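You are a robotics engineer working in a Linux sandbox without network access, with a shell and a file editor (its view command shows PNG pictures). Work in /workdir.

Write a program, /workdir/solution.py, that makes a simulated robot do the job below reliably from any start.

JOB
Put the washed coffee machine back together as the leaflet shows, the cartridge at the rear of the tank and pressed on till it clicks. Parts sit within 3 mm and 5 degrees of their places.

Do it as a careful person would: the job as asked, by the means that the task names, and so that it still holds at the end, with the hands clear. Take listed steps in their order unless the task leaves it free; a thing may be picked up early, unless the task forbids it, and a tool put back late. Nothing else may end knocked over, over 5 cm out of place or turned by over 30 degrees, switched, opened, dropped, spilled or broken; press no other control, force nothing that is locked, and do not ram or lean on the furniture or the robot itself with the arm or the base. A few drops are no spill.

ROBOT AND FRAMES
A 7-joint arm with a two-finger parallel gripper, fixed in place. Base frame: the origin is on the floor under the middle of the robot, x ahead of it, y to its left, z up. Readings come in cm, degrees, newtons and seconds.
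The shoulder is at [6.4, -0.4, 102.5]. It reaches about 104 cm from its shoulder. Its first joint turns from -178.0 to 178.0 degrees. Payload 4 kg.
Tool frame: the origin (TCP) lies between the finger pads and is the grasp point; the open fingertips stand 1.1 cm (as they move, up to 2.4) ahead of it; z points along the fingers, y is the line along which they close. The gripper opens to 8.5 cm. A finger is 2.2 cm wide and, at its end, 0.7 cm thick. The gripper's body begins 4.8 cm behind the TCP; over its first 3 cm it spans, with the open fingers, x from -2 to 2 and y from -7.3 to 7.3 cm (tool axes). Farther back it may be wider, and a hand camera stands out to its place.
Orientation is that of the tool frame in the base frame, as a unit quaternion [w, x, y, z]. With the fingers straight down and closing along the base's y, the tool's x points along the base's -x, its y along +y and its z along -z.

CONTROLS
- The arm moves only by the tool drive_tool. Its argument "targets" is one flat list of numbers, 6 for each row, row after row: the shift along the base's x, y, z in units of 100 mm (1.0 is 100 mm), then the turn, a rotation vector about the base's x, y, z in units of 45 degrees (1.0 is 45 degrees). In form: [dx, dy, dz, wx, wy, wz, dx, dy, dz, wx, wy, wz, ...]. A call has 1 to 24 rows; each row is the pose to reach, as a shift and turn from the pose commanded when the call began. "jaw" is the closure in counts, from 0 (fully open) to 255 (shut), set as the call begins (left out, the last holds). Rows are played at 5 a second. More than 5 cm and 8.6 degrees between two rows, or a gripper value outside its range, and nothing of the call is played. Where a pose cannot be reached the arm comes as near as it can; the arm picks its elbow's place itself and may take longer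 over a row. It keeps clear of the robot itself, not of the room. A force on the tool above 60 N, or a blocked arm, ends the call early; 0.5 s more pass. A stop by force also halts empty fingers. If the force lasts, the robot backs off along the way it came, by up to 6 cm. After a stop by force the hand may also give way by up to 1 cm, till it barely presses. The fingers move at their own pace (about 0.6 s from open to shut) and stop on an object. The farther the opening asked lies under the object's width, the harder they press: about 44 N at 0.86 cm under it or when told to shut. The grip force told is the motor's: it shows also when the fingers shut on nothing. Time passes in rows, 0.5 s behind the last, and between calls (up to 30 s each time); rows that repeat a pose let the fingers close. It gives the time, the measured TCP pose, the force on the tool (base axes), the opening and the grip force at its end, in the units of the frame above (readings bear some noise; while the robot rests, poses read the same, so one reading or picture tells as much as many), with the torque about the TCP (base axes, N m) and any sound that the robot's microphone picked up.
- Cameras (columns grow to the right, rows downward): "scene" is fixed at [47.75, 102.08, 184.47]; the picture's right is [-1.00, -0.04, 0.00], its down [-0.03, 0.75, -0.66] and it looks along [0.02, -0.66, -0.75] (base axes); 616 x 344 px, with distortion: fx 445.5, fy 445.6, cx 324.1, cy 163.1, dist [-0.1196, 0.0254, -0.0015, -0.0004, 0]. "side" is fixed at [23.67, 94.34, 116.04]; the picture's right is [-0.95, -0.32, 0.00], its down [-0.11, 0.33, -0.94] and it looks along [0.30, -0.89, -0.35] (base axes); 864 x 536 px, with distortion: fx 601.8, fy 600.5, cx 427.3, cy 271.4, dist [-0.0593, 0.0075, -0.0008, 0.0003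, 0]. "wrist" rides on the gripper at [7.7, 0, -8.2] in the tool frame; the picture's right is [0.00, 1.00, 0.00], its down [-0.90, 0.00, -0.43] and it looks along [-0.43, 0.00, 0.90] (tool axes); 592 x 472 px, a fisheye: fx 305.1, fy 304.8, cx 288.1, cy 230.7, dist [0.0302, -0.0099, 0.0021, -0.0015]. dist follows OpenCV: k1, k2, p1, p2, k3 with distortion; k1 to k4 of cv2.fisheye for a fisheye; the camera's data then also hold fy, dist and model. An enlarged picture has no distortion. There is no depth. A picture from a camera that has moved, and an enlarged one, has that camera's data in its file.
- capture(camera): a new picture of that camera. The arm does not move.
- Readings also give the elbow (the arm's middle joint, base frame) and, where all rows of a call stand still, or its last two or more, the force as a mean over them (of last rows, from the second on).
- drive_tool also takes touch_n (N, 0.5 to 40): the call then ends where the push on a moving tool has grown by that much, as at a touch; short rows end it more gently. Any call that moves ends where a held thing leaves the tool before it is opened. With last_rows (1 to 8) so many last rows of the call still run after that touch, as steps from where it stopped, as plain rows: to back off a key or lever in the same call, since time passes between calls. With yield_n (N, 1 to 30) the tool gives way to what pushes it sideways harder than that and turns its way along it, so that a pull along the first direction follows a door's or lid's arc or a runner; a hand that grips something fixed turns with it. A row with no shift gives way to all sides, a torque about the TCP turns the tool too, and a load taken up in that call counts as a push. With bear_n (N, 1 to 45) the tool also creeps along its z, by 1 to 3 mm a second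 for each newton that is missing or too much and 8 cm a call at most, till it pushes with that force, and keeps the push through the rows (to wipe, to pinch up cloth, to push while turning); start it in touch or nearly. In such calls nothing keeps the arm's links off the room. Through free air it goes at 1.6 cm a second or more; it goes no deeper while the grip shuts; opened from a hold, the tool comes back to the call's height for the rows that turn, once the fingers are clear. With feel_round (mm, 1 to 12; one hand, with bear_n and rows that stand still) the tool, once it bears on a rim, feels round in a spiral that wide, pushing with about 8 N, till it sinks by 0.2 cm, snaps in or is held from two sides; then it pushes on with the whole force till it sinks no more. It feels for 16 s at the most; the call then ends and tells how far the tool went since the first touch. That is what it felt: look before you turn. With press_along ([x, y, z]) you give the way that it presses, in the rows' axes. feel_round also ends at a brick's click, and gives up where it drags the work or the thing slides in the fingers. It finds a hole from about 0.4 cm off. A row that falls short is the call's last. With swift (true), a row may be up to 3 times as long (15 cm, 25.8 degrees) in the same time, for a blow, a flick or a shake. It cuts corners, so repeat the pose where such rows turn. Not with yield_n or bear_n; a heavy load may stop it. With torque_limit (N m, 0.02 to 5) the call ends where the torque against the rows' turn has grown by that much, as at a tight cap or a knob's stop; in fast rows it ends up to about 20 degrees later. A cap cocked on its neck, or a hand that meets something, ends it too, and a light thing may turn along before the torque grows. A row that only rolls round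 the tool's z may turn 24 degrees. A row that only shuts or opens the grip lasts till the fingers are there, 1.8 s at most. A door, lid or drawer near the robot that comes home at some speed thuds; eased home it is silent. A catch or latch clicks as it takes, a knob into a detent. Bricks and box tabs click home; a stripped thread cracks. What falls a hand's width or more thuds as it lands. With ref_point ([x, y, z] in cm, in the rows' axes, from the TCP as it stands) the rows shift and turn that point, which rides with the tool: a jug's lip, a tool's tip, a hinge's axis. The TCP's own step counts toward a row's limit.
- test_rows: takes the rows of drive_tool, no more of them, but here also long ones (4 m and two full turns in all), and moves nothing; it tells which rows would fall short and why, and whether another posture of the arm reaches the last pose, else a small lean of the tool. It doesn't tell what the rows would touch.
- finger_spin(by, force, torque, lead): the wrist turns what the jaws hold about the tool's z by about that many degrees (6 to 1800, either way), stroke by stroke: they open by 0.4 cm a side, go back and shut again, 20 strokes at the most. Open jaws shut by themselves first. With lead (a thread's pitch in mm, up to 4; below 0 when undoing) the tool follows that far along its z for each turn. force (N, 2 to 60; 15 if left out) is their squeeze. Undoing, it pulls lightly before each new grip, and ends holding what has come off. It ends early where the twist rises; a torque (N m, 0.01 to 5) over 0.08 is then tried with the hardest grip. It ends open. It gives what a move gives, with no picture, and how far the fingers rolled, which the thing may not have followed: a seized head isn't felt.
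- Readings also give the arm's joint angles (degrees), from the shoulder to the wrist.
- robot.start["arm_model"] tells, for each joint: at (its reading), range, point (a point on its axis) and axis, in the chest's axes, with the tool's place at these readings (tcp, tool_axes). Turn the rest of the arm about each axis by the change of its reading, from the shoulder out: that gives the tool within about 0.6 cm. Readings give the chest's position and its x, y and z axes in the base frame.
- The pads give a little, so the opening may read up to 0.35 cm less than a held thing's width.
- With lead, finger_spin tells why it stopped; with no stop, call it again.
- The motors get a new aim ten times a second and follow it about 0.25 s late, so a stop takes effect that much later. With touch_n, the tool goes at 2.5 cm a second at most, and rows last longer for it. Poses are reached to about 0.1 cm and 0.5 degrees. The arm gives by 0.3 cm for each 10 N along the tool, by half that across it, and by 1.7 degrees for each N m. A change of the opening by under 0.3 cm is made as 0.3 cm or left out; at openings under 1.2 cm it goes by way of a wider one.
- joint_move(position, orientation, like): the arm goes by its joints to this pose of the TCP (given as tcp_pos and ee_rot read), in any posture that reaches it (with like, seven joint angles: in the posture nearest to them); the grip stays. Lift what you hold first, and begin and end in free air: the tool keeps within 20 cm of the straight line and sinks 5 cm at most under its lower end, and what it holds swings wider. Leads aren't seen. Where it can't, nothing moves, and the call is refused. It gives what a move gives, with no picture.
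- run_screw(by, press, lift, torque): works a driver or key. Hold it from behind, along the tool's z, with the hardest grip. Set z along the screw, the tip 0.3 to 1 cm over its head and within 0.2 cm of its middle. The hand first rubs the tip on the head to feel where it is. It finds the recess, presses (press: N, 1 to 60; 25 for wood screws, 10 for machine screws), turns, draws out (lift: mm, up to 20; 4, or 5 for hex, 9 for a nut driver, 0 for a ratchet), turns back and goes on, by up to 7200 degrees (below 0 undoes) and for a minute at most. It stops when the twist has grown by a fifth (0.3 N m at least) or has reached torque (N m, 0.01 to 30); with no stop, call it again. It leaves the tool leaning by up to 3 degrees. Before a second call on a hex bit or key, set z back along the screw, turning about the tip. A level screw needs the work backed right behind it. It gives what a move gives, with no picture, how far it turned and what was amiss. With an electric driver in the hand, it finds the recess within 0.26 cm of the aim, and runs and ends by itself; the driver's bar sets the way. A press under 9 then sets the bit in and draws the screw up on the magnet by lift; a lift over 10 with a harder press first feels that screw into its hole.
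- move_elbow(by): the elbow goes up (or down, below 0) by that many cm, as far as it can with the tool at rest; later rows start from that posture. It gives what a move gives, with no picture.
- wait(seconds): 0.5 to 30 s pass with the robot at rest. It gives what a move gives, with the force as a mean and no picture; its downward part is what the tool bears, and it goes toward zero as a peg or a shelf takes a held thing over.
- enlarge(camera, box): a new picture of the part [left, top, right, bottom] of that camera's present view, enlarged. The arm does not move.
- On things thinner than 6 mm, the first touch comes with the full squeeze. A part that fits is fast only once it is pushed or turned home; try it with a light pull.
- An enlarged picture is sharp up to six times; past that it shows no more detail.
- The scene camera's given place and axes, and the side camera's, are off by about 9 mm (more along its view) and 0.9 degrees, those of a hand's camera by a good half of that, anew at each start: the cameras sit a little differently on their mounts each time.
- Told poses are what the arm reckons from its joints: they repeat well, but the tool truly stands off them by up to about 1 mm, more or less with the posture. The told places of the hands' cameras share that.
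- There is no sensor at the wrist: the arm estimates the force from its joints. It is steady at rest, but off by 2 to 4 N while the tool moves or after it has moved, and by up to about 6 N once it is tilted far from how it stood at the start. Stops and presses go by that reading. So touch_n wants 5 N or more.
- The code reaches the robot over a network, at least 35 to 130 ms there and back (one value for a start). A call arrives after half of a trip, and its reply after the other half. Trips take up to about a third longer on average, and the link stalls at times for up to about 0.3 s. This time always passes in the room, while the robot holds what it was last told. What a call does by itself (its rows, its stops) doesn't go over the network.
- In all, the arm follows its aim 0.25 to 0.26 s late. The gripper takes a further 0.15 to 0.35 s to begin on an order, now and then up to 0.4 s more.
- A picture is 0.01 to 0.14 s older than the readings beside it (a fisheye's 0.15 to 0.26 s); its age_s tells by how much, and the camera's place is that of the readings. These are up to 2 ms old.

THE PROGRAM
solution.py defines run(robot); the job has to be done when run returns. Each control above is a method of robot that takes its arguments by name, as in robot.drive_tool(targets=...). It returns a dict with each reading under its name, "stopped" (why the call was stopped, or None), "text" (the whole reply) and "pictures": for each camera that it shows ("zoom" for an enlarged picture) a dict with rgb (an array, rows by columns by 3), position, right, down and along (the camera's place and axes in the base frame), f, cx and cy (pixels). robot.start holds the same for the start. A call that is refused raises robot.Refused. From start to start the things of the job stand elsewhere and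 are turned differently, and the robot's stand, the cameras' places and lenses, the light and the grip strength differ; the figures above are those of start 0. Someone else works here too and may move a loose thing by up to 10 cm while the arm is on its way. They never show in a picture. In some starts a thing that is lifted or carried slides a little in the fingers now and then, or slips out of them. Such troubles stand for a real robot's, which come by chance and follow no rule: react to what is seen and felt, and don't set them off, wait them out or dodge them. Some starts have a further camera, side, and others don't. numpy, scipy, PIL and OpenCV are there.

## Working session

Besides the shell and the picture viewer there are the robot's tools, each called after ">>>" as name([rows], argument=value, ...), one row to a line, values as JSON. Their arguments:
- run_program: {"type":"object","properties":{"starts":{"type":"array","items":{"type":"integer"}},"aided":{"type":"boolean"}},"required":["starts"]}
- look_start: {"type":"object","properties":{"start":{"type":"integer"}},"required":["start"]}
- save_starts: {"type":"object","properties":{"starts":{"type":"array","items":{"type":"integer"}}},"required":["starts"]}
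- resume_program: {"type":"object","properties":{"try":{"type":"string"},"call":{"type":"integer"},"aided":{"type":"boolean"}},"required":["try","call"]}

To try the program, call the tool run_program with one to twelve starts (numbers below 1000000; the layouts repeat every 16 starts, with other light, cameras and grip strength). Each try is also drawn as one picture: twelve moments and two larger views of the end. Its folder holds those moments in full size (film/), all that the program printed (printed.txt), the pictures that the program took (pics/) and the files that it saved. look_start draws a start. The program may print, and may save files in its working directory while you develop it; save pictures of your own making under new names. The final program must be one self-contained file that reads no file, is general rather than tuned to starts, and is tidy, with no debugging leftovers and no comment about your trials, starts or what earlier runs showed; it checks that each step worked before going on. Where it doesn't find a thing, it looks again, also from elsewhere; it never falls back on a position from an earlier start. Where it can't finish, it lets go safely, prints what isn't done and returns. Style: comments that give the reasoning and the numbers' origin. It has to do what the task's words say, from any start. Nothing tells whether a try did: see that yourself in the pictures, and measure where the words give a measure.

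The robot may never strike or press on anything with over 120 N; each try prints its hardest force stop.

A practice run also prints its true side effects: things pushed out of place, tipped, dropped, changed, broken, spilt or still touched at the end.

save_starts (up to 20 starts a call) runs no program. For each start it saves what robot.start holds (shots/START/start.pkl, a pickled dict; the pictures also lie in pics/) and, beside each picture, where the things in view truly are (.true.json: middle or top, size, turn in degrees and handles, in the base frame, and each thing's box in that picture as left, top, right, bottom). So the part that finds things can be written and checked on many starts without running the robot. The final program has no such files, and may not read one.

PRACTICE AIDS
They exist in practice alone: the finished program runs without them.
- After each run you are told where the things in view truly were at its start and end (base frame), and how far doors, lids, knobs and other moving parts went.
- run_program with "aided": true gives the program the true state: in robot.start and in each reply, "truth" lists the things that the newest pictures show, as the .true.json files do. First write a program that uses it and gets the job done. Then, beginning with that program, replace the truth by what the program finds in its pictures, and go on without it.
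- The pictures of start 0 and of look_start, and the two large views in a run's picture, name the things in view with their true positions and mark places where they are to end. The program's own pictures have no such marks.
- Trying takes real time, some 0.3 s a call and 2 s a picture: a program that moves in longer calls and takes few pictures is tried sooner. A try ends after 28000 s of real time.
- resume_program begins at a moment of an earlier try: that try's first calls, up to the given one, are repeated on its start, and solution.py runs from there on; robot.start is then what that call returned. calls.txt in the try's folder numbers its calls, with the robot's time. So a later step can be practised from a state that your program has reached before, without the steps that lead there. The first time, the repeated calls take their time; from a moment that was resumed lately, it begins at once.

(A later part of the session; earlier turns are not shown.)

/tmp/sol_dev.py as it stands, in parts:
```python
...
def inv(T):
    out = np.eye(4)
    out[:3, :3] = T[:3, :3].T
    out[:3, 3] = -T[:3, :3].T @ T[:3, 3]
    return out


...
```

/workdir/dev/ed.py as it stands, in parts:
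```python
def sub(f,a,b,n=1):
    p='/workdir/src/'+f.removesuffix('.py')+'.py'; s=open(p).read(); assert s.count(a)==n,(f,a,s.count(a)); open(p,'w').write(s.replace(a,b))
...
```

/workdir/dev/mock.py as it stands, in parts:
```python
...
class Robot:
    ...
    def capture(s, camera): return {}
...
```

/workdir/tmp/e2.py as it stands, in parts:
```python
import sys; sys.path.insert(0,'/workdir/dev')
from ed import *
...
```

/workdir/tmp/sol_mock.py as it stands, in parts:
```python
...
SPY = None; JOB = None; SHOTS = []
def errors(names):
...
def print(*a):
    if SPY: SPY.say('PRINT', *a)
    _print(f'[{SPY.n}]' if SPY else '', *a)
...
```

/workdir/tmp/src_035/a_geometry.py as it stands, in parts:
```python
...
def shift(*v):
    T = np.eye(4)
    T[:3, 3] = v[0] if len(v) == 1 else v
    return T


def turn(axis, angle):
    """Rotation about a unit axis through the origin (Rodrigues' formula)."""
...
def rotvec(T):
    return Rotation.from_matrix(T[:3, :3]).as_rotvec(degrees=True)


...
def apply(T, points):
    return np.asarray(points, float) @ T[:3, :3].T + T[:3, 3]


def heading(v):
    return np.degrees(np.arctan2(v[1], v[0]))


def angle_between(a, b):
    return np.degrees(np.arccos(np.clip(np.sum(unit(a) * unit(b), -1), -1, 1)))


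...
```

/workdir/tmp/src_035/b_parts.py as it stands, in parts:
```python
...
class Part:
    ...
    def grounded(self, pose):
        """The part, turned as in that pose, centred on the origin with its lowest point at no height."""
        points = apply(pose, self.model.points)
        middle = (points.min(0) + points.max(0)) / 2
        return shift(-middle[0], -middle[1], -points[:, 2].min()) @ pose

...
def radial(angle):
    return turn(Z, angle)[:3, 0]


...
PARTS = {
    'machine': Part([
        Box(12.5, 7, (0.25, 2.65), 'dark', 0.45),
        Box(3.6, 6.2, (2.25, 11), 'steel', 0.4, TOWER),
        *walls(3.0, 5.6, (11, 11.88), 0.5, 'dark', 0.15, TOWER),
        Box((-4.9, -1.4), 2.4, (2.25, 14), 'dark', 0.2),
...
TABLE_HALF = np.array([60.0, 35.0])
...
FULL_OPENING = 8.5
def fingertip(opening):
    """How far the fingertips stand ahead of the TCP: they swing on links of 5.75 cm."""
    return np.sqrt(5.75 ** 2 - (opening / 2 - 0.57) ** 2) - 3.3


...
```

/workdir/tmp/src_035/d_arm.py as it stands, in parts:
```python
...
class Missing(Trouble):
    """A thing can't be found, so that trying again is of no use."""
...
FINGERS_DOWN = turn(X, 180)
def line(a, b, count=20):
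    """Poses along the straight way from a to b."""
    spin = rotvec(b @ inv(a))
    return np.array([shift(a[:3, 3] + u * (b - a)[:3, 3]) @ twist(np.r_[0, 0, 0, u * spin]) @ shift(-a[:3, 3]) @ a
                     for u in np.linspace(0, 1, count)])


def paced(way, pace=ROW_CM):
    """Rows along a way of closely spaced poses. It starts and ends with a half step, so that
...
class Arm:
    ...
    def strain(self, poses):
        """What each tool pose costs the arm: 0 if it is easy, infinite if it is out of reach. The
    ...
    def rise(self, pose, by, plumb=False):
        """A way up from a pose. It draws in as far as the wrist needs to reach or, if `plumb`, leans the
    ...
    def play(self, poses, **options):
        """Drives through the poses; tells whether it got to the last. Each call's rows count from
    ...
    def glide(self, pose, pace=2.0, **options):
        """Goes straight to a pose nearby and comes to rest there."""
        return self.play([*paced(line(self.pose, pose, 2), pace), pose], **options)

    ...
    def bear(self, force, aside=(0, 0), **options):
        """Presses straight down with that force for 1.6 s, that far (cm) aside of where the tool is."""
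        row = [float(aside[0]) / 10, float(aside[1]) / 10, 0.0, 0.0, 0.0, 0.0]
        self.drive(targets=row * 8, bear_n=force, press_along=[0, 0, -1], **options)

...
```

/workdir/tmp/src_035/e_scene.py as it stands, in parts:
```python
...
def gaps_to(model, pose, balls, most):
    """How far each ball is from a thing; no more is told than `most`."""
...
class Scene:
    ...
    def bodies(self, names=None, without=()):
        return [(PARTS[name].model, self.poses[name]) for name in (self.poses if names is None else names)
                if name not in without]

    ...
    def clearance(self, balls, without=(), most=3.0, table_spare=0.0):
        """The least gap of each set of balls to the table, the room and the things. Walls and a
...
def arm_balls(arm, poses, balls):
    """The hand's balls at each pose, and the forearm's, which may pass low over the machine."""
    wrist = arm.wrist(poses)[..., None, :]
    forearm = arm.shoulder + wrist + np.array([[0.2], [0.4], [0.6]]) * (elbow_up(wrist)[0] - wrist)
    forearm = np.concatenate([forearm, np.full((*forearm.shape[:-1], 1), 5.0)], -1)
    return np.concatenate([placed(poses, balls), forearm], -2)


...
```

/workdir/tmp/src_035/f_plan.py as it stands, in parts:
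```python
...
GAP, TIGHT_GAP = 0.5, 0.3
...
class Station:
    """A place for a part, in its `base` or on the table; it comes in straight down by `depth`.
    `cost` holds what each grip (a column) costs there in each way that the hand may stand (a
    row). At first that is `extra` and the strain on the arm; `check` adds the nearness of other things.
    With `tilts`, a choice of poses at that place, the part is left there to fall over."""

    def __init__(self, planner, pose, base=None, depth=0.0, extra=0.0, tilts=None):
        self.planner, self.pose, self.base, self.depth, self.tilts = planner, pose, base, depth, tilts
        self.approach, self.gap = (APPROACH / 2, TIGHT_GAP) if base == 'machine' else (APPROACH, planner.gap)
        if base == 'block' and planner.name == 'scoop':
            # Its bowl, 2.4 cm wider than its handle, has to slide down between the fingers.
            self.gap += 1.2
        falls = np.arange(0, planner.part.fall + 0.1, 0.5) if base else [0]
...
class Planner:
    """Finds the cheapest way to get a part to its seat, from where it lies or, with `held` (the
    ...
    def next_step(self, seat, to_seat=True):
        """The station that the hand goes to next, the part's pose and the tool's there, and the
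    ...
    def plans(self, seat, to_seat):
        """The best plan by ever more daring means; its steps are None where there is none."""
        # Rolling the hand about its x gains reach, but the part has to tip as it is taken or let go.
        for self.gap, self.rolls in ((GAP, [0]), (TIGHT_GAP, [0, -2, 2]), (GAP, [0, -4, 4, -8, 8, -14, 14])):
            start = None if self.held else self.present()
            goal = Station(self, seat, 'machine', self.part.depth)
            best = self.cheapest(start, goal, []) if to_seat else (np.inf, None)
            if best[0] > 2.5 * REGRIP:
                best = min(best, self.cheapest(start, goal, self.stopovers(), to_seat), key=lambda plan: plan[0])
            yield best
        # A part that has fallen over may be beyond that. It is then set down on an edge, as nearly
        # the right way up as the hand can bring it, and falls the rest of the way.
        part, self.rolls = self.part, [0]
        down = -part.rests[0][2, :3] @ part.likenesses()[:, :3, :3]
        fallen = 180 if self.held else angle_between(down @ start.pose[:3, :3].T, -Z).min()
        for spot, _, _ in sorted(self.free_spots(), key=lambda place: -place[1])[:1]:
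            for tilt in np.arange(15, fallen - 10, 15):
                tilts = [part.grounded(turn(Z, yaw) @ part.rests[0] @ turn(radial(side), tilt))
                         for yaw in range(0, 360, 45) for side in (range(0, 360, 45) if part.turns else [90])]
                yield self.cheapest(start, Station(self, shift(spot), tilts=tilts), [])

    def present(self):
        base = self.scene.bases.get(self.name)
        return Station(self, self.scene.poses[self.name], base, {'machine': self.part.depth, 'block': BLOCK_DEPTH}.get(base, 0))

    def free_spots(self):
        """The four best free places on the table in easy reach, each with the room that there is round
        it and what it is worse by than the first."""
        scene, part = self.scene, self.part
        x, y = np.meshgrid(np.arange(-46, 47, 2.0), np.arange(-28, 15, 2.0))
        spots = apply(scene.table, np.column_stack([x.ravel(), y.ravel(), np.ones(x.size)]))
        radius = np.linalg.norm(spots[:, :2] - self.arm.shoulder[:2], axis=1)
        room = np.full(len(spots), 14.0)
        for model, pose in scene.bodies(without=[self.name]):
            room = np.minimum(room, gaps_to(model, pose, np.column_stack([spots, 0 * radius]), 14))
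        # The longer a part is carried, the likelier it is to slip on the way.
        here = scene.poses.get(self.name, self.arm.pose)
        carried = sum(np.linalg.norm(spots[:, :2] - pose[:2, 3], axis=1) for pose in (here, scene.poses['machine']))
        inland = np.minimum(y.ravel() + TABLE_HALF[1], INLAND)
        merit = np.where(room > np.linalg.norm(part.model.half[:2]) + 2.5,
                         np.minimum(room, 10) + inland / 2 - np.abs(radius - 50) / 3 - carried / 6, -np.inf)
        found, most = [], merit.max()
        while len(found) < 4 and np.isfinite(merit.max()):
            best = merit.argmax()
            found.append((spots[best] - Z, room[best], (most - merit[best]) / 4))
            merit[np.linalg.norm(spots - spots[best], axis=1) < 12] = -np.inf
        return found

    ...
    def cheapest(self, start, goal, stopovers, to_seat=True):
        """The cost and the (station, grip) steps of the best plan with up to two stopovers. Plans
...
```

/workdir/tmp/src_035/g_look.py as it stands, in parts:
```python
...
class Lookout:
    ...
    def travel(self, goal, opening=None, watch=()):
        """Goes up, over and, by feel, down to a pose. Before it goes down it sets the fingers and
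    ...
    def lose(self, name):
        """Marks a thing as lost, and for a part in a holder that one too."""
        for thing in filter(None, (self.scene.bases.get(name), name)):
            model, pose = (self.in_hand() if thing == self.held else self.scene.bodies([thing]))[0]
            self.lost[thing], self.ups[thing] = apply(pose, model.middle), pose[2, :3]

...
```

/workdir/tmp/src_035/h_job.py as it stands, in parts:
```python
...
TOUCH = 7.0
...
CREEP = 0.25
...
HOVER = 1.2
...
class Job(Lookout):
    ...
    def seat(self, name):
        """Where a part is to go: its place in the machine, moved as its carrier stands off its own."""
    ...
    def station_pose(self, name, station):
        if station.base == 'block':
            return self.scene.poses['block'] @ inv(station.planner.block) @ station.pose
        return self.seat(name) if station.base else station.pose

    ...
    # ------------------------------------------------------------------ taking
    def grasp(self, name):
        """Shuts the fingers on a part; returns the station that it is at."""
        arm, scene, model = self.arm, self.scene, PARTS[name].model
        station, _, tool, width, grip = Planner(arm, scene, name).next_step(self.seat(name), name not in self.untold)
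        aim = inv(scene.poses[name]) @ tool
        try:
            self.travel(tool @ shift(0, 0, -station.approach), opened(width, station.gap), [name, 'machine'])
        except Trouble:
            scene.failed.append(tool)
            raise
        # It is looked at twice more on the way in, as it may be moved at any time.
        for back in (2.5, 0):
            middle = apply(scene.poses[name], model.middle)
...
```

```bash
cd /workdir; cat > tmp/e3.py <<'EOF'
import sys; sys.path.insert(0,'/workdir/dev')
from ed import *
sub('f_plan','''    With `tilts`, a choice of poses at that place, the part is left there to fall over."""''',
'''    With `tilts`, a choice of poses at that place, the part is left there to fall over or, before it is
    taken, is slid there."""''')
sub('f_plan','''            yield best
        # A part that has fallen over may be beyond that.''','''            yield best
            if not self.held and self.lies_flat():
                stopovers = self.stopovers()
                yield from (self.cheapest(slid, goal, stopovers, to_seat) for slid in self.slides())
        # A part that has fallen over may be beyond that.''')
sub('f_plan','''    def free_spots(self):
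''','''    def room_at(self, spots):
        """How far these points are from the other things, up to 14 cm."""
        balls = np.concatenate([spots, 0 * spots[..., :1]], -1)
        return np.min([gaps_to(model, pose, balls, 14) for model, pose in self.scene.bodies(without=[self.name])], 0)

    def lies_flat(self):
        """On its broad side the tank is too wide for the fingers, and can only be had by a wall of its mouth."""
        return self.name == 'tank' and self.name not in self.scene.perched and abs(self.scene.poses['tank'][2, 0]) > 0.98

    def slides(self):
        """The three best places nearby to which the flat tank can be slid, there to be turned to any side."""
        scene, pose, reach = self.scene, self.scene.poses[self.name], np.linalg.norm(self.part.model.half[1:])
        middle = apply(pose, self.part.model.middle)
        moves = np.array([0 * X] + [far * radial(side) for far in (3, 6, 10, 15) for side in range(0, 360, 30)])
        ways = np.r_[middle[:2], scene.height + 1] + np.linspace(0 * moves, moves, 8)
        room, ends = self.room_at(ways), apply(inv(scene.table), ways[-1])
        radius = np.linalg.norm((ways[-1] - self.arm.shoulder)[:, :2], axis=1)
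        free = np.all(room > min(room[0, 0], reach) - 0.2, 0) & np.all(np.abs(ends[:, :2]) < TABLE_HALF - reach - 2, 1)
        # An upright hand reaches out to 68 cm.
        merit = 3 * np.minimum(room[-1], reach + 1) - np.linalg.norm(moves, axis=1) / 5 - 2 * np.maximum(radius - 64, 0)
        for best in [index for index in np.argsort(-merit) if free[index]][:3]:
            yield Station(self, shift(middle + moves[best]),
                          tilts=[turn(Z, yaw) @ shift(-middle) @ pose for yaw in range(0, 360, 15)])

    def free_spots(self):
''')
sub('f_plan','''        room = np.full(len(spots), 14.0)
        for model, pose in scene.bodies(without=[self.name]):
            room = np.minimum(room, gaps_to(model, pose, np.column_stack([spots, 0 * radius]), 14))
''','''        room = self.room_at(spots)
''')
sub('h_job','''    def grasp(self, name):
        """Shuts the fingers on a part; returns the station that it is at."""
        arm, scene, model = self.arm, self.scene, PARTS[name].model
        station, _, tool, width, grip = Planner(arm, scene, name).next_step(self.seat(name), name not in self.untold)
''','''    def slide(self, name, goal):
        """Slides and turns a flat part to that pose on the table. Pressed lightly on its top, the open
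        fingers' tips hold it better than the table does."""
        arm, (model, pose) = self.arm, self.scene.bodies([name])[0]
        top = apply(pose, model.points)[:, 2].max() + fingertip(FULL_OPENING)
        here, there = (np.r_[apply(place, model.middle)[:2], top] for place in (pose, goal))
        bearing, spin, ways = heading(here - arm.shoulder), rotvec(goal @ inv(pose))[2], []
        # Far out the hand has to lean, about the line through its tips; it is upright by the time it turns.
        for lean, side in itertools.product((0, 10, 20, 30, 40), (0, 180)):
            first, last = (turn(Z, bearing) @ turn(Y, -angle) @ turn(Z, side) @ FINGERS_DOWN for angle in (lean, 0))
            ways.append(np.array([*line(shift(here) @ first, shift(there) @ last),
                                  *(shift(there) @ turn(Z, angle) @ last for angle in np.linspace(0, spin, 20))]))
        way = min(ways, key=lambda way: np.minimum(arm.strain(way), 50).mean()
                  + 50 * (self.scene.clearance(arm_balls(arm, way, self.balls(FULL_OPENING)), [name]) < 0.3).mean())
        self.travel(shift(0, 0, HOVER) @ way[0], FULL_OPENING, [name])
        arm.glide(shift(0, 0, -0.6) @ way[0], CREEP, touch_n=TOUCH)
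        arm.bear(TOUCH)
        arm.play(paced(shift(0, 0, arm.pose[2, 3] - top) @ way, 1.0), bear_n=TOUCH, press_along=[0, 0, -1])
        self.scene.poses[name] = goal
        self.lose(name)
        arm.play(paced(arm.rise(arm.pose, 3)))

    def grasp(self, name):
        """Shuts the fingers on a part; returns the station that it is at. None if it had to be slid first."""
        arm, scene, model = self.arm, self.scene, PARTS[name].model
        station, pose, tool, width, grip = Planner(arm, scene, name).next_step(self.seat(name), name not in self.untold)
        if station.tilts:
            return self.slide(name, pose)
''')
sub('h_job','''            raise
        if station.base == 'block':
            self.holders[name]['block']''','''            raise
        if station is None:
            return
        if station.base == 'block':
            self.holders[name]['block']''')
EOF
python3 tmp/e3.py
cat > dev/tumbler.py <<'EOF'
# dev only: lays the tank on its broad side once, to practise the recovery; stops when the tank sits
TUM = dict(done=False)
_plans = Planner.plans
def plans(self, seat, to_seat):
    if self.name == 'tank' and not TUM['done']:
        rng = np.random.default_rng(int(abs(SPY.start['pictures']['scene']['position'][0]) * 1000))
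        self.gap, self.rolls = GAP, [0]; start = None if self.held else self.present()
        spots = sorted(self.free_spots(), key=lambda place: -place[1])[:2]
        for k in range(24):
            yaw, side, spot = rng.uniform(0, 360), rng.choice([-1, 1]), spots[k % len(spots)][0]
            tilt = self.part.grounded(turn(Z, yaw) @ turn(Y, 42 * side))
            best = self.cheapest(start, Station(self, shift(spot), tilts=[tilt]), [])
            if best[1] and self.held:
                TUM['mouth'] = heading(tilt[:3, 2]); TUM['done'] = True; print('TUMBLE mouth %.0f, away from robot is %.0f' % (TUM['mouth'], heading(spot - self.arm.shoulder)))
            yield best
    yield from _plans(self, seat, to_seat)
Planner.plans = plans
_slide = Job.slide
def slide(self, name, goal):
    p = self.scene.poses[name]; spin = rotvec(goal @ inv(p))[2]
    print('SLIDE believed mouth %.0f, true %.0f, spin %.0f by' % (heading(p[:3, 2]), TUM.get('mouth', 0), spin), apply(goal, 5 * Z) - apply(p, 5 * Z))
    TUM['mouth'] = TUM.get('mouth', 0) + spin
    return _slide(self, name, goal)
Job.slide = slide
_take = Job.take
def take(self, name):
    p = self.scene.poses[name]
    if TUM['done']: print('TAKE tilt %.0f believed mouth %.0f, true %.0f' % (angle_between(p[:3, 2], Z), heading(p[:3, 2]), (TUM['mouth'] + 180) % 360 - 180))
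    return _take(self, name)
Job.take = take
_step = Job.step
def step(self):
    if 'tank' in self.checked: raise Missing('dev stop')
    return _step(self)
Job.step = step
def verdict():
    SPY.capture(camera='wrist')
    return errors(['tank']) + str(JOB.checked)
EOF
cat > dev/t_slide.py <<'EOF'
from show import *
from h_job import *
import t_lineup
EOF
sed -n 1,30p dev/t_lineup.py
```

```text
"""relative error (held part vs machine) at line-ups, with variants of the machine's z give"""
from t_route import *
import re
def job_of(d,s):
    r=R(); r.start=d['start']; job=Job(r); job.scene.poses={k:frame(p[:3,3],*p[:3,:3].T) for k,p in s['poses'].items()}; job.scene.bases=dict(s['bases']); job.scene.table[:]=s['table']; job.camera.mount=s['mount']
    job.held,job.grip,job.width,job.lost=s['held'],s['grip'],s['width'],dict(s['lost']); vars(job).update(s['extra'])
    job.arm.pose,job.arm.angles,job.arm.opening=s['tool'],s['angles'],s['opening']; return job
if __name__=='__main__':
  rows=[]
  for run in sorted(glob.glob('/workdir/runs/01[67]_*')+glob.glob('/workdir/runs/02*')):
    if not os.path.exists(run+'/shots.pkl'): continue
    d=pickle.load(open(run+'/shots.pkl','rb')); L=open(run+'/log.txt').read().split('\n')
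    ns=[int(L[i+1].split('view')[1]) for i,l in enumerate(L) if '> line_up' in l and 'view' in L[i+1] and any('refit machine' in x for x in L[i:i+30])]
    for n in ns:
        v,s,nx=getview(d,n)
        if not s['held'] or 'coffee machine' not in s['fresh']: continue
        T={TRUTH_NAMES.get(k):t for k,t in s['things'].items() if k in s['fresh']}
        if s['held'] not in T: continue
        job=job_of(d,s); v.camera=job.camera; name=s['held']
        if np.linalg.norm((job.in_hand()[0][1]-job.seat(name))[:2,3])>1.5: continue
        job.grip=nx['grip'] if nx['held']==name else s['grip']
        model,pose=job.in_hand()[0]; eh=apply(pose,model.middle)-T[name]['centre']
        M=shift(T['machine']['centre'])@turn(Z,T['machine']['yaw'])@shift(-PARTS['machine'].model.middle-[0,0.2,-0.125])
        out=[]
        for gz,gt in ((0,0),(0.02,0),(0.1,0),(0.1,0.3)):
            g=job.guess('machine',loose=0.5); g.give[2]=gz; g.give[3:5]=gt
            g=refine([v],g,job.others('machine'),0.35)
            em=apply(g.pose,PARTS[name].seat[:3,3]+model.middle)-apply(M,PARTS[name].seat[:3,3]+model.middle)
            out.append(eh-em)
        slant=angle_between(v.pose[:3,2],-Z)
```

```bash
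cd /workdir; ls; wc -l src/*.py; cat dev/tumbler.py; cat tmp/e3.py
```

```text
base.py
build.py
dev
dump.py
dv
dvd
dvn
explore1.py
explore2.py
explore3.py
explore4.py
explore5.py
lg
mocks
mont.py
pics
runs
shots
solution.py
src
start0
tmp
   243 src/a_geometry.py
   248 src/b_parts.py
   488 src/c_vision.py
   222 src/d_arm.py
   176 src/e_scene.py
   279 src/f_plan.py
   512 src/g_look.py
   485 src/h_job.py
  2653 total
# dev only: lays the tank on its broad side once, to practise the recovery; stops when the tank sits
TUM = dict(done=False)
_plans = Planner.plans
def plans(self, seat, to_seat):
    if self.name == 'tank' and not TUM['done']:
        rng = np.random.default_rng(int(abs(SPY.start['pictures']['scene']['position'][0]) * 1000))
        self.gap, self.rolls = GAP, [0]; start = None if self.held else self.present()
        spots = sorted(self.free_spots(), key=lambda place: -place[1])[:2]
        for k in range(24):
            yaw, side, spot = rng.uniform(0, 360), rng.choice([-1, 1]), spots[k % len(spots)][0]
            tilt = self.part.grounded(turn(Z, yaw) @ turn(Y, 42 * side))
            best = self.cheapest(start, Station(self, shift(spot), tilts=[tilt]), [])
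            if best[1] and self.held:
                TUM['mouth'] = heading(tilt[:3, 2]); TUM['done'] = True; print('TUMBLE mouth %.0f, away from robot is %.0f' % (TUM['mouth'], heading(spot - self.arm.shoulder)))
            yield best
    yield from _plans(self, seat, to_seat)
Planner.plans = plans
_slide = Job.slide
def slide(self, name, goal):
    p = self.scene.poses[name]; spin = rotvec(goal @ inv(p))[2]
    print('SLIDE believed mouth %.0f, true %.0f, spin %.0f by' % (heading(p[:3, 2]), TUM.get('mouth', 0), spin), apply(goal, 5 * Z) - apply(p, 5 * Z))
    TUM['mouth'] = TUM.get('mouth', 0) + spin
    return _slide(self, name, goal)
Job.slide = slide
_take = Job.take
def take(self, name):
    p = self.scene.poses[name]
    if TUM['done']: print('TAKE tilt %.0f believed mouth %.0f, true %.0f' % (angle_between(p[:3, 2], Z), heading(p[:3, 2]), (TUM['mouth'] + 180) % 360 - 180))
    return _take(self, name)
Job.take = take
_step = Job.step
def step(self):
    if 'tank' in self.checked: raise Missing('dev stop')
    return _step(self)
Job.step = step
def verdict():
    SPY.capture(camera='wrist')
    return errors(['tank']) + str(JOB.checked)
import sys; sys.path.insert(0,'/workdir/dev')
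from ed import *
sub('f_plan','''    With `tilts`, a choice of poses at that place, the part is left there to fall over."""''',
'''    With `tilts`, a choice of poses at that place, the part is left there to fall over or, before it is
    taken, is slid there."""''')
sub('f_plan','''            yield best
        # A part that has fallen over may be beyond that.''','''            yield best
            if not self.held and self.lies_flat():
                stopovers = self.stopovers()
                yield from (self.cheapest(slid, goal, stopovers, to_seat) for slid in self.slides())
        # A part that has fallen over may be beyond that.''')
sub('f_plan','''    def free_spots(self):
''','''    def room_at(self, spots):
        """How far these points are from the other things, up to 14 cm."""
        balls = np.concatenate([spots, 0 * spots[..., :1]], -1)
        return np.min([gaps_to(model, pose, balls, 14) for model, pose in self.scene.bodies(without=[self.name])], 0)

    def lies_flat(self):
        """On its broad side the tank is too wide for the fingers, and can only be had by a wall of its mouth."""
        return self.name == 'tank' and self.name not in self.scene.perched and abs(self.scene.poses['tank'][2, 0]) > 0.98

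    def slides(self):
        """The three best places nearby to which the flat tank can be slid, there to be turned to any side."""
        scene, pose, reach = self.scene, self.scene.poses[self.name], np.linalg.norm(self.part.model.half[1:])
        middle = apply(pose, self.part.model.middle)
        moves = np.array([0 * X] + [far * radial(side) for far in (3, 6, 10, 15) for side in range(0, 360, 30)])
        ways = np.r_[middle[:2], scene.height + 1] + np.linspace(0 * moves, moves, 8)
        room, ends = self.room_at(ways), apply(inv(scene.table), ways[-1])
        radius = np.linalg.norm((ways[-1] - self.arm.shoulder)[:, :2], axis=1)
        free = np.all(room > min(room[0, 0], reach) - 0.2, 0) & np.all(np.abs(ends[:, :2]) < TABLE_HALF - reach - 2, 1)
        # An upright hand reaches out to 68 cm.
        merit = 3 * np.minimum(room[-1], reach + 1) - np.linalg.norm(moves, axis=1) / 5 - 2 * np.maximum(radius - 64, 0)
        for best in [index for index in np.argsort(-merit) if free[index]][:3]:
            yield Station(self, shift(middle + moves[best]),
                          tilts=[turn(Z, yaw) @ shift(-middle) @ pose for yaw in range(0, 360, 15)])

    def free_spots(self):
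''')
sub('f_plan','''        room = np.full(len(spots), 14.0)
        for model, pose in scene.bodies(without=[self.name]):
            room = np.minimum(room, gaps_to(model, pose, np.column_stack([spots, 0 * radius]), 14))
''','''        room = self.room_at(spots)
''')
sub('h_job','''    def grasp(self, name):
        """Shuts the fingers on a part; returns the station that it is at."""
        arm, scene, model = self.arm, self.scene, PARTS[name].model
        station, _, tool, width, grip = Planner(arm, scene, name).next_step(self.seat(name), name not in self.untold)
''','''    def slide(self, name, goal):
        """Slides and turns a flat part to that pose on the table. Pressed lightly on its top, the open
        fingers' tips hold it better than the table does."""
        arm, (model, pose) = self.arm, self.scene.bodies([name])[0]
        top = apply(pose, model.points)[:, 2].max() + fingertip(FULL_OPENING)
        here, there = (np.r_[apply(place, model.middle)[:2], top] for place in (pose, goal))
        bearing, spin, ways = heading(here - arm.shoulder), rotvec(goal @ inv(pose))[2], []
        # Far out the hand has to lean, about the line through its tips; it is upright by the time it turns.
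        for lean, side in itertools.product((0, 10, 20, 30, 40), (0, 180)):
            first, last = (turn(Z, bearing) @ turn(Y, -angle) @ turn(Z, side) @ FINGERS_DOWN for angle in (lean, 0))
            ways.append(np.array([*line(shift(here) @ first, shift(there) @ last),
                                  *(shift(there) @ turn(Z, angle) @ last for angle in np.linspace(0, spin, 20))]))
        way = min(ways, key=lambda way: np.minimum(arm.strain(way), 50).mean()
                  + 50 * (self.scene.clearance(arm_balls(arm, way, self.balls(FULL_OPENING)), [name]) < 0.3).mean())
        self.travel(shift(0, 0, HOVER) @ way[0], FULL_OPENING, [name])
        arm.glide(shift(0, 0, -0.6) @ way[0], CREEP, touch_n=TOUCH)
        arm.bear(TOUCH)
        arm.play(paced(shift(0, 0, arm.pose[2, 3] - top) @ way, 1.0), bear_n=TOUCH, press_along=[0, 0, -1])
        self.scene.poses[name] = goal
        self.lose(name)
        arm.play(paced(arm.rise(arm.pose, 3)))

    def grasp(self, name):
        """Shuts the fingers on a part; returns the station that it is at. None if it had to be slid first."""
        arm, scene, model = self.arm, self.scene, PARTS[name].model
        station, pose, tool, width, grip = Planner(arm, scene, name).next_step(self.seat(name), name not in self.untold)
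        if station.tilts:
            return self.slide(name, pose)
''')
sub('h_job','''            raise
        if station.base == 'block':
            self.holders[name]['block']''','''            raise
        if station is None:
            return
        if station.base == 'block':
            self.holders[name]['block']''')
```

```bash
cd /workdir; cat src/h_job.py
```

```text
from g_look import *


# ----------------------------------------------------------------------------------------
# The job.
# ----------------------------------------------------------------------------------------
# The force reading is off by up to 4 N in motion, so a touch counts from this much (N) on.
TOUCH = 7.0
# Steps of a quarter centimetre (cm a row): the arm runs on by one and a quarter after a touch, 10 N.
CREEP = 0.25
# A part waits this far (cm) over the rim of its seat while the camera lines it up.
HOVER = 1.2
# The job allows 0.3 cm and 5 degrees; this leaves room for the camera's error.
WITHIN = (0.21, 3.7)
# These parts' seats leave them no room to be off to the side, once they are down.
SNUG = ('tank', 'pipe', 'tank lid', 'bracket', 'basket', 'scoop', 'outlet arm')


class Job(Lookout):
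    def __init__(self, robot):
        super().__init__(robot)
        self.surveyed = self.reviewed = False
        # For each part in the machine that has been checked: whether it sits well.
        self.checked = {}
        # How often each part has missed its seat, and how often it has been set right there.
        self.misses, self.mends = dict.fromkeys(ORDER, 0), dict.fromkeys(ORDER, 0)

    # ------------------------------------------------------------------ seats
    def in_machine(self, name):
        return self.scene.bases.get(name) == 'machine'

    def top(self, name):
        model, pose = self.scene.bodies([name])[0]
        return apply(pose, model.points[:, 2].max() * Z)

    def seat(self, name):
        """Where a part is to go: its place in the machine, moved as its carrier stands off its own."""
        poses, part = self.scene.poses, PARTS[name]
        pose = poses['machine'] @ part.seat
        if not self.in_machine(part.carrier):
            return pose
        carrier = PARTS[part.carrier]
        entry = apply(part.seat, part.rim * Z)
        origin = apply(poses[part.carrier] @ inv(carrier.seat), entry) if carrier.turns else apply(
            poses[part.carrier], (0, 0, entry[2] - carrier.seat[2, 3]))
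        towards = poses[part.carrier if carrier.turns else 'machine'][:3, 0]
        if name == 'outlet arm':
            towards = self.top('basket lid') - origin
        return shift(*origin[:2], pose[2, 3]) @ turn(Z, heading(towards))

    def target(self, name):
        """Where a part is to end: if it has the room, half way from its carrier's middle to its own
        place in the machine, so that the two parts' errors don't add up."""
        return line(self.seat(name), self.scene.poses['machine'] @ PARTS[name].seat, 3)[int(PARTS[name].loose)]

    def station_pose(self, name, station):
        if station.base == 'block':
            return self.scene.poses['block'] @ inv(station.planner.block) @ station.pose
        return self.seat(name) if station.base else station.pose

    def settle(self, name, views):
        """Measures where a seated part stands, within the play that its seat leaves it."""
        part = PARTS[name]
        seat = self.scene.poses['machine'] @ self.holders[name]['machine']
        far, lean, spin = part.play
        if name == 'pipe' and self.in_machine('tank lid'):
            # The hole in the lid holds it upright.
            lean /= 4
        guess = refine(views, Guess([(part.model, seat)], [far, far, 0, lean, lean, spin * bool(part.turns)], seat),
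                       self.others(name), 0.3)
        moved = inv(seat) @ guess.pose
        if guess.support > SURE and np.all(np.abs(np.r_[moved[:3, 3], rotvec(moved)]) < 2 * guess.give + 0.1):
            self.scene.poses[name] = guess.pose
            return guess.support
        return 0

    # ------------------------------------------------------------------ the part in the hand
    def pads(self):
        """The middle of where the pads press."""
        return self.arm.pose @ shift(0, 0, fingertip(self.arm.opening) - 0.6)

    def refit_held(self, view):
        """Corrects how the part sits in the hand. The pads centre it between them; it can only
        slide along them and swing about the line along which they close. The camera sees a slide
        towards itself poorly, so the part is taken to have stayed unless it clearly hasn't.
        Tells whether it is where it now seems, as far as the view can show."""
        (model, pose), pads, others = self.in_hand()[0], self.pads(), self.scene.bodies()
        best = Guess([(model, pose)], [0.03, 0.03, 0.03, 0.3, 0.5, 0.4], pads)
        fit([view], [best], others, 0.1)
        if best.count < FEW:
            return True
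        most = best.support
        for drop, swing in itertools.product((0, 0.6), (0, -8, 8, -18, 18)):
            start = shift(0, 0, -drop) @ pads @ turn(Y, swing) @ inv(pads) @ pose
            guess = Guess([(model, start)], [0.2, 0.04, 0.2, 1, 3, 1.5], pads)
            fit([view], [guess], others, 0.35)
            # Among so many poses, a wrong one may well fit a little better by chance.
            merit = guess.support - 0.05 * bool(drop or swing)
            if merit > most + 0.04:
                best, most = guess, merit
            # A part that has missed its seat isn't where it seemed to be, so then all the starts are tried.
            if best.support > 0.65 and not self.misses[self.held]:
                break
        if best.support > 0.35:
            self.grip = inv(best.pose) @ self.arm.pose
        return best.support > 0.35

    # ------------------------------------------------------------------ taking
    def slide(self, name, goal):
        """Slides and turns a flat part to that pose on the table. Pressed lightly on its top, the open
        fingers' tips hold it better than the table does."""
        arm, (model, pose) = self.arm, self.scene.bodies([name])[0]
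        top = apply(pose, model.points)[:, 2].max() + fingertip(FULL_OPENING)
        here, there = (np.r_[apply(place, model.middle)[:2], top] for place in (pose, goal))
        bearing, spin, ways = heading(here - arm.shoulder), rotvec(goal @ inv(pose))[2], []
        # Far out the hand has to lean, about the line through its tips; it is upright by the time it turns.
        for lean, side in itertools.product((0, 10, 20, 30, 40), (0, 180)):
            first, last = (turn(Z, bearing) @ turn(Y, -angle) @ turn(Z, side) @ FINGERS_DOWN for angle in (lean, 0))
            ways.append(np.array([*line(shift(here) @ first, shift(there) @ last),
                                  *(shift(there) @ turn(Z, angle) @ last for angle in np.linspace(0, spin, 20))]))
        way = min(ways, key=lambda way: np.minimum(arm.strain(way), 50).mean()
                  + 50 * (self.scene.clearance(arm_balls(arm, way, self.balls(FULL_OPENING)), [name]) < 0.3).mean())
        self.travel(shift(0, 0, HOVER) @ way[0], FULL_OPENING, [name])
        arm.glide(shift(0, 0, -0.6) @ way[0], CREEP, touch_n=TOUCH)
        arm.bear(TOUCH)
        arm.play(paced(shift(0, 0, arm.pose[2, 3] - top) @ way, 1.0), bear_n=TOUCH, press_along=[0, 0, -1])
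        self.scene.poses[name] = goal
        self.lose(name)
        arm.play(paced(arm.rise(arm.pose, 3)))

    def grasp(self, name):
        """Shuts the fingers on a part; returns the station that it is at. None if it had to be slid first."""
        arm, scene, model = self.arm, self.scene, PARTS[name].model
        station, pose, tool, width, grip = Planner(arm, scene, name).next_step(self.seat(name), name not in self.untold)
        if station.tilts:
            return self.slide(name, pose)
        aim = inv(scene.poses[name]) @ tool
        try:
            self.travel(tool @ shift(0, 0, -station.approach), opened(width, station.gap), [name, 'machine'])
        except Trouble:
            scene.failed.append(tool)
            raise
        # It is looked at twice more on the way in, as it may be moved at any time.
        for back in (2.5, 0):
            middle = apply(scene.poses[name], model.middle)
            if self.refit(name, [self.view(middle, model.reach + 1.5)], 0.5) > 1.0:
                raise Trouble(f'the {name} has been moved')
            goal = scene.poses[name] @ aim
            beside = goal @ shift(0, 0, (inv(goal) @ arm.pose)[2, 3])
            rows = [*paced(line(arm.pose, beside, 2), 0.4), *paced(line(beside, goal @ shift(0, 0, -back), 2), 0.45)]
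            arm.play(rows + rows[-1:], touch_n=TOUCH)
            short = -(inv(goal) @ arm.pose)[2, 3] - back
            if short > 0.3:
                arm.glide(goal @ shift(0, 0, -station.approach))
                raise self.bump(tool, f'the fingers met something {short:.1f} cm short of the {name}')
        arm.open_to(max(width - 1.2, 0))
        if not -0.45 < arm.opening - width < 0.35 or arm.opening < 0.08:
            felt = arm.opening
            self.let_go(width, station)
            self.lose(name)
            scene.failed.append(tool)
            raise Trouble(f'the fingers shut to {felt:.1f} cm on the {name}, not to {width:.1f}')
        # The pads centre the part between them, but along them it stays where it was seen.
        miss = inv(goal) @ arm.pose
        self.grip, self.width = grip @ shift(miss[:3, 3] * [1, 0, 1]) @ turn(Y, rotvec(miss)[1]), arm.opening
        return station

    def take(self, name):
        arm, scene, model = self.arm, self.scene, PARTS[name].model
        if name in self.untold:
            self.tell_ends(name)
        try:
            station = self.grasp(name)
        except NoGrip:
            # A fresh look may show more room round it.
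            self.lose(name)
            raise
        if station is None:
            return
        if station.base == 'block':
            self.holders[name]['block'] = inv(scene.poses['block']) @ scene.poses[name]
        self.held, start, perched = name, arm.pose, name in scene.perched
        scene.remove(name)
        # The heaviest part weighs a few newtons; a pull far over that means that it is caught.
        arm.glide(shift(0, 0, station.depth + HOVER) @ start, 1.0, **({'touch_n': 20} if station.base or perched else {}))
        self.feel_held()
        if arm.stopped:
            arm.glide(start, 0.5, touch_n=BUMP)
            self.lose(name)
            self.let_go(self.width, station)
            raise self.bump(start, f'the {name} is caught')
        self.refit_held(self.view(apply(self.in_hand()[0][1], model.middle), model.reach + 1))

    def let_go(self, width, station):
        """Opens the fingers and draws them back along their length."""
        self.arm.open_to(opened(width, station.gap) + 0.1)
        self.held = None
        self.arm.glide(self.arm.pose @ shift(0, 0, -station.approach), 1.0)

    # ------------------------------------------------------------------ putting
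    def put(self, name, to_seat):
        """Brings the held part to its seat, or to the next place on its way there."""
        arm, scene, width = self.arm, self.scene, self.width
        station, pose, tool, _, _ = Planner(arm, scene, name, (self.grip, width)).next_step(self.seat(name), to_seat)
        fall = (pose - station.pose)[2, 3]
        likeness, roll = inv(station.pose) @ shift(0, 0, -fall) @ pose, inv(pose @ self.grip) @ tool

        def tool_at(height):
            return shift(0, 0, height) @ self.station_pose(name, station) @ likeness @ self.grip @ roll

        hover = station.depth + HOVER
        if station.base:
            self.holders[name][station.base] = inv(scene.poses[station.base]) @ station.pose @ likeness
        self.come_inland(station.pose)
        try:
            self.travel(tool_at(hover), watch=[station.base or 'machine'])
        except Trouble:
            scene.failed.append(tool)
            raise
        for _ in range(3):
            self.line_up(name, station)
            miss = inv(tool_at(hover)) @ arm.pose
            far, angle = np.linalg.norm(miss[:3, 3]), np.linalg.norm(rotvec(miss))
            if far > 2 or angle > 12:
                raise Trouble(f'the {name} is {far:.1f} cm and {angle:.0f} degrees off its line')
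            arm.glide(tool_at(hover), 0.5)
            if far < 0.3 and angle < 1.5:
                break
        pressed_on = name == 'cartridge' and station.base == 'machine'
        arm.clicked &= not pressed_on
        left = self.lower(name, station, tool_at, fall)
        if left or (pressed_on and not self.press()):
            # A press that fails leaves the part askew in the fingers, so it counts as two misses.
            self.misses[name] += 1 if left else 2
            arm.glide(tool_at(hover), 1.0, touch_n=20)
            message = f'the {name} stops {left:.1f} cm short' if left else "the cartridge doesn't go on"
            if station.base == 'block':
                self.lose('block')
            raise Trouble(message) if station.base else self.bump(tool, message)
        self.held, scene.poses[name] = None, self.station_pose(name, station) @ likeness
        if station.base:
            self.holders[name][station.base] = inv(scene.poses[station.base]) @ scene.poses[name]
            scene.bases[name] = station.base
        if pressed_on:
            self.straighten()
        if name == 'tank lid' and self.in_machine(name):
            scene.poses['pipe'] = self.seat('pipe')
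        self.let_go(width, station)
        if station.tilts:
            self.lose(name)
        elif station.base != 'machine':
            model, pose = scene.bodies([name])[0]
            self.refit(name, [self.view(apply(pose, model.middle), model.reach + 2)])

    def line_up(self, name, station):
        """Measures the part in the hand and what it is to go into, in one picture."""
        model, pose = self.in_hand()[0]
        entry = apply(self.station_pose(name, station), station.depth * Z)
        view = self.view((entry + apply(pose, model.middle)) / 2, max(model.reach + 2, 7))
        if not self.refit_held(view) and station.base:
            self.misses[name] += 1
            raise Trouble(f"the {name} isn't seen where it was in the hand")
        if station.base:
            self.refit(station.base, [view], 0.35)
        if station.base == 'machine':
            for thing in filter(self.in_machine, (PARTS[name].carrier, PARTS[name].guide)):
                self.settle(thing, [view])

    def lead(self, name, height):
        """How far aside a part goes, at that height over its seat, to fetch its guide."""
        seat = self.seat(name)
        if name == 'tank lid':
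            # The pipe may lean by half a centimetre; the lid's hole takes it and sets it upright.
            return (self.top('pipe') - seat[:3, 3]) * [1, 1, 0] * np.interp(height, (1.0, 1.8), (0, 1))
        if name == 'outlet arm':
            # Once the socket is on the pipe, which gives by 0.2 cm, the nozzle seeks the lid's knob.
            miss = (apply(inv(seat), self.top('basket lid')) - NOZZLE)[0]
            return np.clip(miss, -0.2, 0.2) * seat[:3, 0] * np.interp(height, (0.7, 1.0), (1, 0))
        return 0

    def sink(self, name, station, tool_at, fall, aside):
        """Lowers the part till it touches, that far aside of its line."""
        arm, seating = self.arm, station.base == 'machine'
        near = fall + min(PARTS[name].rim / 2, 0.5)
        way = [shift(aside + (self.lead(name, height) if seating else 0)) @ tool_at(height)
               for height in np.r_[np.arange((arm.pose - tool_at(0))[2, 3], near, -CREEP), near]]
        if arm.play(way, touch_n=TOUCH):
            # The last millimetres go slowly, and only as far past the seat as its height may be wrong:
            # a firm push would shake the parts under this one out of place.
            end = shift(aside) @ tool_at(fall or (-0.2 if seating else -0.5))
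            end = self.target(name) @ inv(self.seat(name)) @ end if seating else end
            arm.play([*line(way[-1], end, 8), end], touch_n=TOUCH)

    def lower(self, name, station, tool_at, fall):
        """Lowers the part by feel, and seeks the way in where it stops on a rim. Returns how far
        short it stays, 0 if it is home."""
        arm, seating = self.arm, station.base == 'machine'
        # Home and stuck are told apart a good half of the way up the rim; the cartridge has its last 0.8 cm pressed.
        slack = 0.3 if fall else min(0.6 * PARTS[name].rim, 0.7) if seating else 1.0
        slack += 0.8 * (name == 'cartridge' and seating)
        # Feeling round may take the hand deeper than there is room, or drag the jug round on its plate.
        # Then single spots on a spiral are tried.
        pokes = fall > 1 or (seating and name in ('jug lid', 'tube'))
        for attempt in range(9 if pokes else 3 if station.base else 1):
            if not attempt:
                self.sink(name, station, tool_at, fall, np.zeros(3))
            elif pokes:
                aside = 0.1 * np.sqrt(attempt) * radial(137.5 * attempt)
                arm.play([shift(0, 0, 0.6) @ arm.pose, shift(aside) @ tool_at(fall + left + 0.6)])
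                self.sink(name, station, tool_at, fall, aside)
            else:
                arm.bear(9, feel_round=1 + 3 * attempt)
            self.feel_held()
            left = (arm.pose - tool_at(fall))[2, 3]
            if left < slack:
                if attempt and seating and not pokes:
                    # Feeling round has pushed the part, and those under it, to the end of their play.
                    middle = self.target(name) @ inv(self.seat(name)) @ tool_at(fall + left + 0.2)
                    arm.glide(middle, CREEP / 2, touch_n=TOUCH)
                return 0
        return left

    def press(self):
        """Presses the cartridge on, step by step up to the 45 N of the hardest push fit, till it clicks.
        Tells whether it may be home: then it mustn't be lifted, as the tank would come along."""
        arm, start = self.arm, self.arm.pose
        for force in (12, 17, 22, 27, 31, 35, 40, 45):
            sunk = (start - arm.pose)[2, 3]
            # Sinking by twice the spigot's height, the hand can only be sliding down the handle.
            if arm.clicked or sunk > 1.7:
                break
            if force == 27 and sunk < 0.15:
                # It doesn't give at all, so it stands on the spigot's edge.
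                arm.bear(force, feel_round=4)
            else:
                # The arm gives sideways under the push, which would cock the cartridge.
                arm.bear(force, (start - arm.pose)[:2, 3])
        arm.bear(5)
        return arm.clicked or (start - arm.pose)[2, 3] > 0.6

    def straighten(self):
        """The cartridge rocks on its spigot and stays as it is left, so its top is moved over its
        foot: by sight if the camera can tell, else by where the pads hold it."""
        arm, poses = self.arm, self.scene.poses
        for _ in range(4):
            if self.looks_steeply():
                self.settle('cartridge', [self.view(apply(poses['cartridge'], 7.5 * Z), 3.5)])
                top = self.top('cartridge')
            else:
                pose = arm.pose @ inv(self.grip)
                top = apply(pose, (inv(pose) @ self.pads())[2, 3] * Z)
            lean = (top - self.seat('cartridge')[:3, 3]) * [1, 1, 0]
            if np.linalg.norm(lean) < 0.15:
                break
            arm.glide(shift(-lean) @ arm.pose, 0.3, touch_n=BUMP)
            poses['cartridge'] = self.seat('cartridge')

    # ------------------------------------------------------------------ checking
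    def measure(self, name, views, leeway=0.0):
        """Fits a part in the machine both as seated and as lying anyhow; keeps the better pose.
        Returns its support and whether it is in its place, give or take that `leeway` (cm)."""
        part, scene, target = PARTS[name], self.scene, self.target(name)
        support = self.settle(name, views)
        free = refine(views, self.guess(name), self.others(name), 0.5)
        # With more freedom a fit always does a little better, the more so the fewer edges it has.
        if free.support > max(support + 0.05 + 8 / (free.count + 10), SEEN):
            support, scene.poses[name] = free.support, free.pose
        pose = scene.poses[name]
        # The nozzle goes half a centimetre into the lid's knob, unless it stands on the rim.
        if name == 'outlet arm' and (self.top('basket lid') - apply(pose, NOZZLE))[2] < 0.25 - leeway:
            return support, False
        miss = apply(pose, part.model.middle) - apply(target, part.model.middle)
        far = np.linalg.norm(miss * ([0.4, 0.4, 1] if name in SNUG else 1))
        angle = min(offset(part.model, pose, target @ likeness, part.turns)[1] for likeness in part.likenesses())
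        return support, far < WITHIN[0] + leeway and angle < WITHIN[1]

    def sits(self, name):
        """Whether a part sits well: by a look from where the hand is or, in doubt, from all round."""
        model, pose = self.scene.bodies([name])[0]
        views = [self.view(apply(pose, model.middle), model.reach + 2)]
        support, placed_well = self.measure(name, views)
        if not (placed_well and support > GOOD and self.looks_steeply() and self.edge_count(name, views) > FEW):
            views = self.look_round(apply(pose, model.middle + model.half * Z), 26, model.reach + 4, 3, of=(name, pose))
            # One view tells little about depth, so what it has made of the pose is dropped.
            self.scene.poses[name] = pose
            self.refit('machine', views)
            support, placed_well = self.measure(name, views)
        if support < SEEN:
            self.lose(name)
            raise Trouble(f'the {name} is not in its seat')
        return placed_well and (name != 'cartridge' or self.arm.clicked)

    def review(self):
        """Looks the machine over from three sides, for parts that have come out of place. From that far,
        the camera's error is larger."""
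        views = self.look_round(apply(self.scene.poses['machine'], 13 * Z), 34, 17, 3)
        self.refit('machine', views)
        seated = list(filter(self.in_machine, ORDER))
        # A part that is mostly covered by now can't be judged again.
        for name in [name for name in seated if name in self.checked and self.edge_count(name, views) > FEW * len(views)]:
            support, placed_well = self.measure(name, views, leeway=0.15)
            self.checked[name] &= placed_well
            if support < SEEN:
                self.lose(name)
            elif not placed_well and name in ('scoop', seated[-1]):
                # With nothing on top of it, it can still be set right.
                del self.checked[name]
        self.bumped = False

    # ------------------------------------------------------------------ the steps
    def step(self):
        """Does the next thing that is to be done; tells whether there was one."""
        if not self.surveyed:
            self.survey()
            self.surveyed = True
        self.find_lost()
        self.checked = {name: well for name, well in self.checked.items() if self.in_machine(name)}
        name = next((name for name in ORDER if name not in self.checked), None)
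        if self.checked and (self.bumped or not (name or self.reviewed)):
            self.review()
            self.reviewed = not name
        elif self.held:
            # After two misses the part is set down and taken again, for a grip that is known exactly.
            again = self.misses[self.held] >= 2
            self.misses[self.held] *= not again
            self.put(self.held, to_seat=self.held == name and not again and name not in self.untold)
        elif name is None:
            return False
        elif not self.in_machine(name):
            self.take(name)
        elif (well := self.sits(name)) or self.mends[name] >= 2:
            self.checked[name] = well
        else:
            self.mends[name] += 1
            print(f"The {name} doesn't sit well and is set right.")
            if name == 'cartridge' and (self.arm.clicked or (self.scene.poses[name] - self.seat(name))[2, 3] < 0.35):
                station = self.grasp(name)
                self.press()
                self.straighten()
                self.let_go(self.width, station)
            else:
                self.take(name)
        return True

    def work(self):
        """Takes step after step. Each part is allowed thirty steps and eight troubles; having no grip counts as three."""
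        troubles, steps = collections.Counter(), collections.Counter()
        while True:
            stage = len(self.checked)
            steps[stage] += 1
            if steps[stage] > 30 or troubles[stage] > 8:
                raise Trouble('trying again is of no use')
            try:
                if not self.step():
                    return
            except Missing:
                raise
            except Trouble as trouble:
                print(f'Trying again: {trouble}.')
                troubles[stage] += 3 if isinstance(trouble, NoGrip) else 1

    def stand_down(self):
        """Sets down what is in the hand and lifts the hand clear."""
        arm = self.arm
            if self.held and 'machine' in self.scene.poses:
                self.put(self.held, to_seat=False)
        with contextlib.suppress(Trouble):
            if self.held:
                # With no better place to be reached, it goes on whatever is under it.
                arm.glide(shift(0, 0, self.scene.height - arm.pose[2, 3]) @ arm.pose, 2 * CREEP, touch_n=TOUCH)
                arm.open_to(opened(self.width))
            arm.play(paced(arm.rise(arm.pose, 12)), touch_n=BUMP)


def run(robot):
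    job = Job(robot)
    try:
        job.work()
    except Exception as trouble:
        # Whatever has gone wrong, the hand still has to let go safely.
        print(f'Stopping: {trouble}.')
    job.stand_down()
    open_steps = [name for name in ORDER if not job.checked.get(name)]
    print(f'Not done: {", ".join(open_steps)}.' if open_steps else 'The coffee machine is together again.')
```

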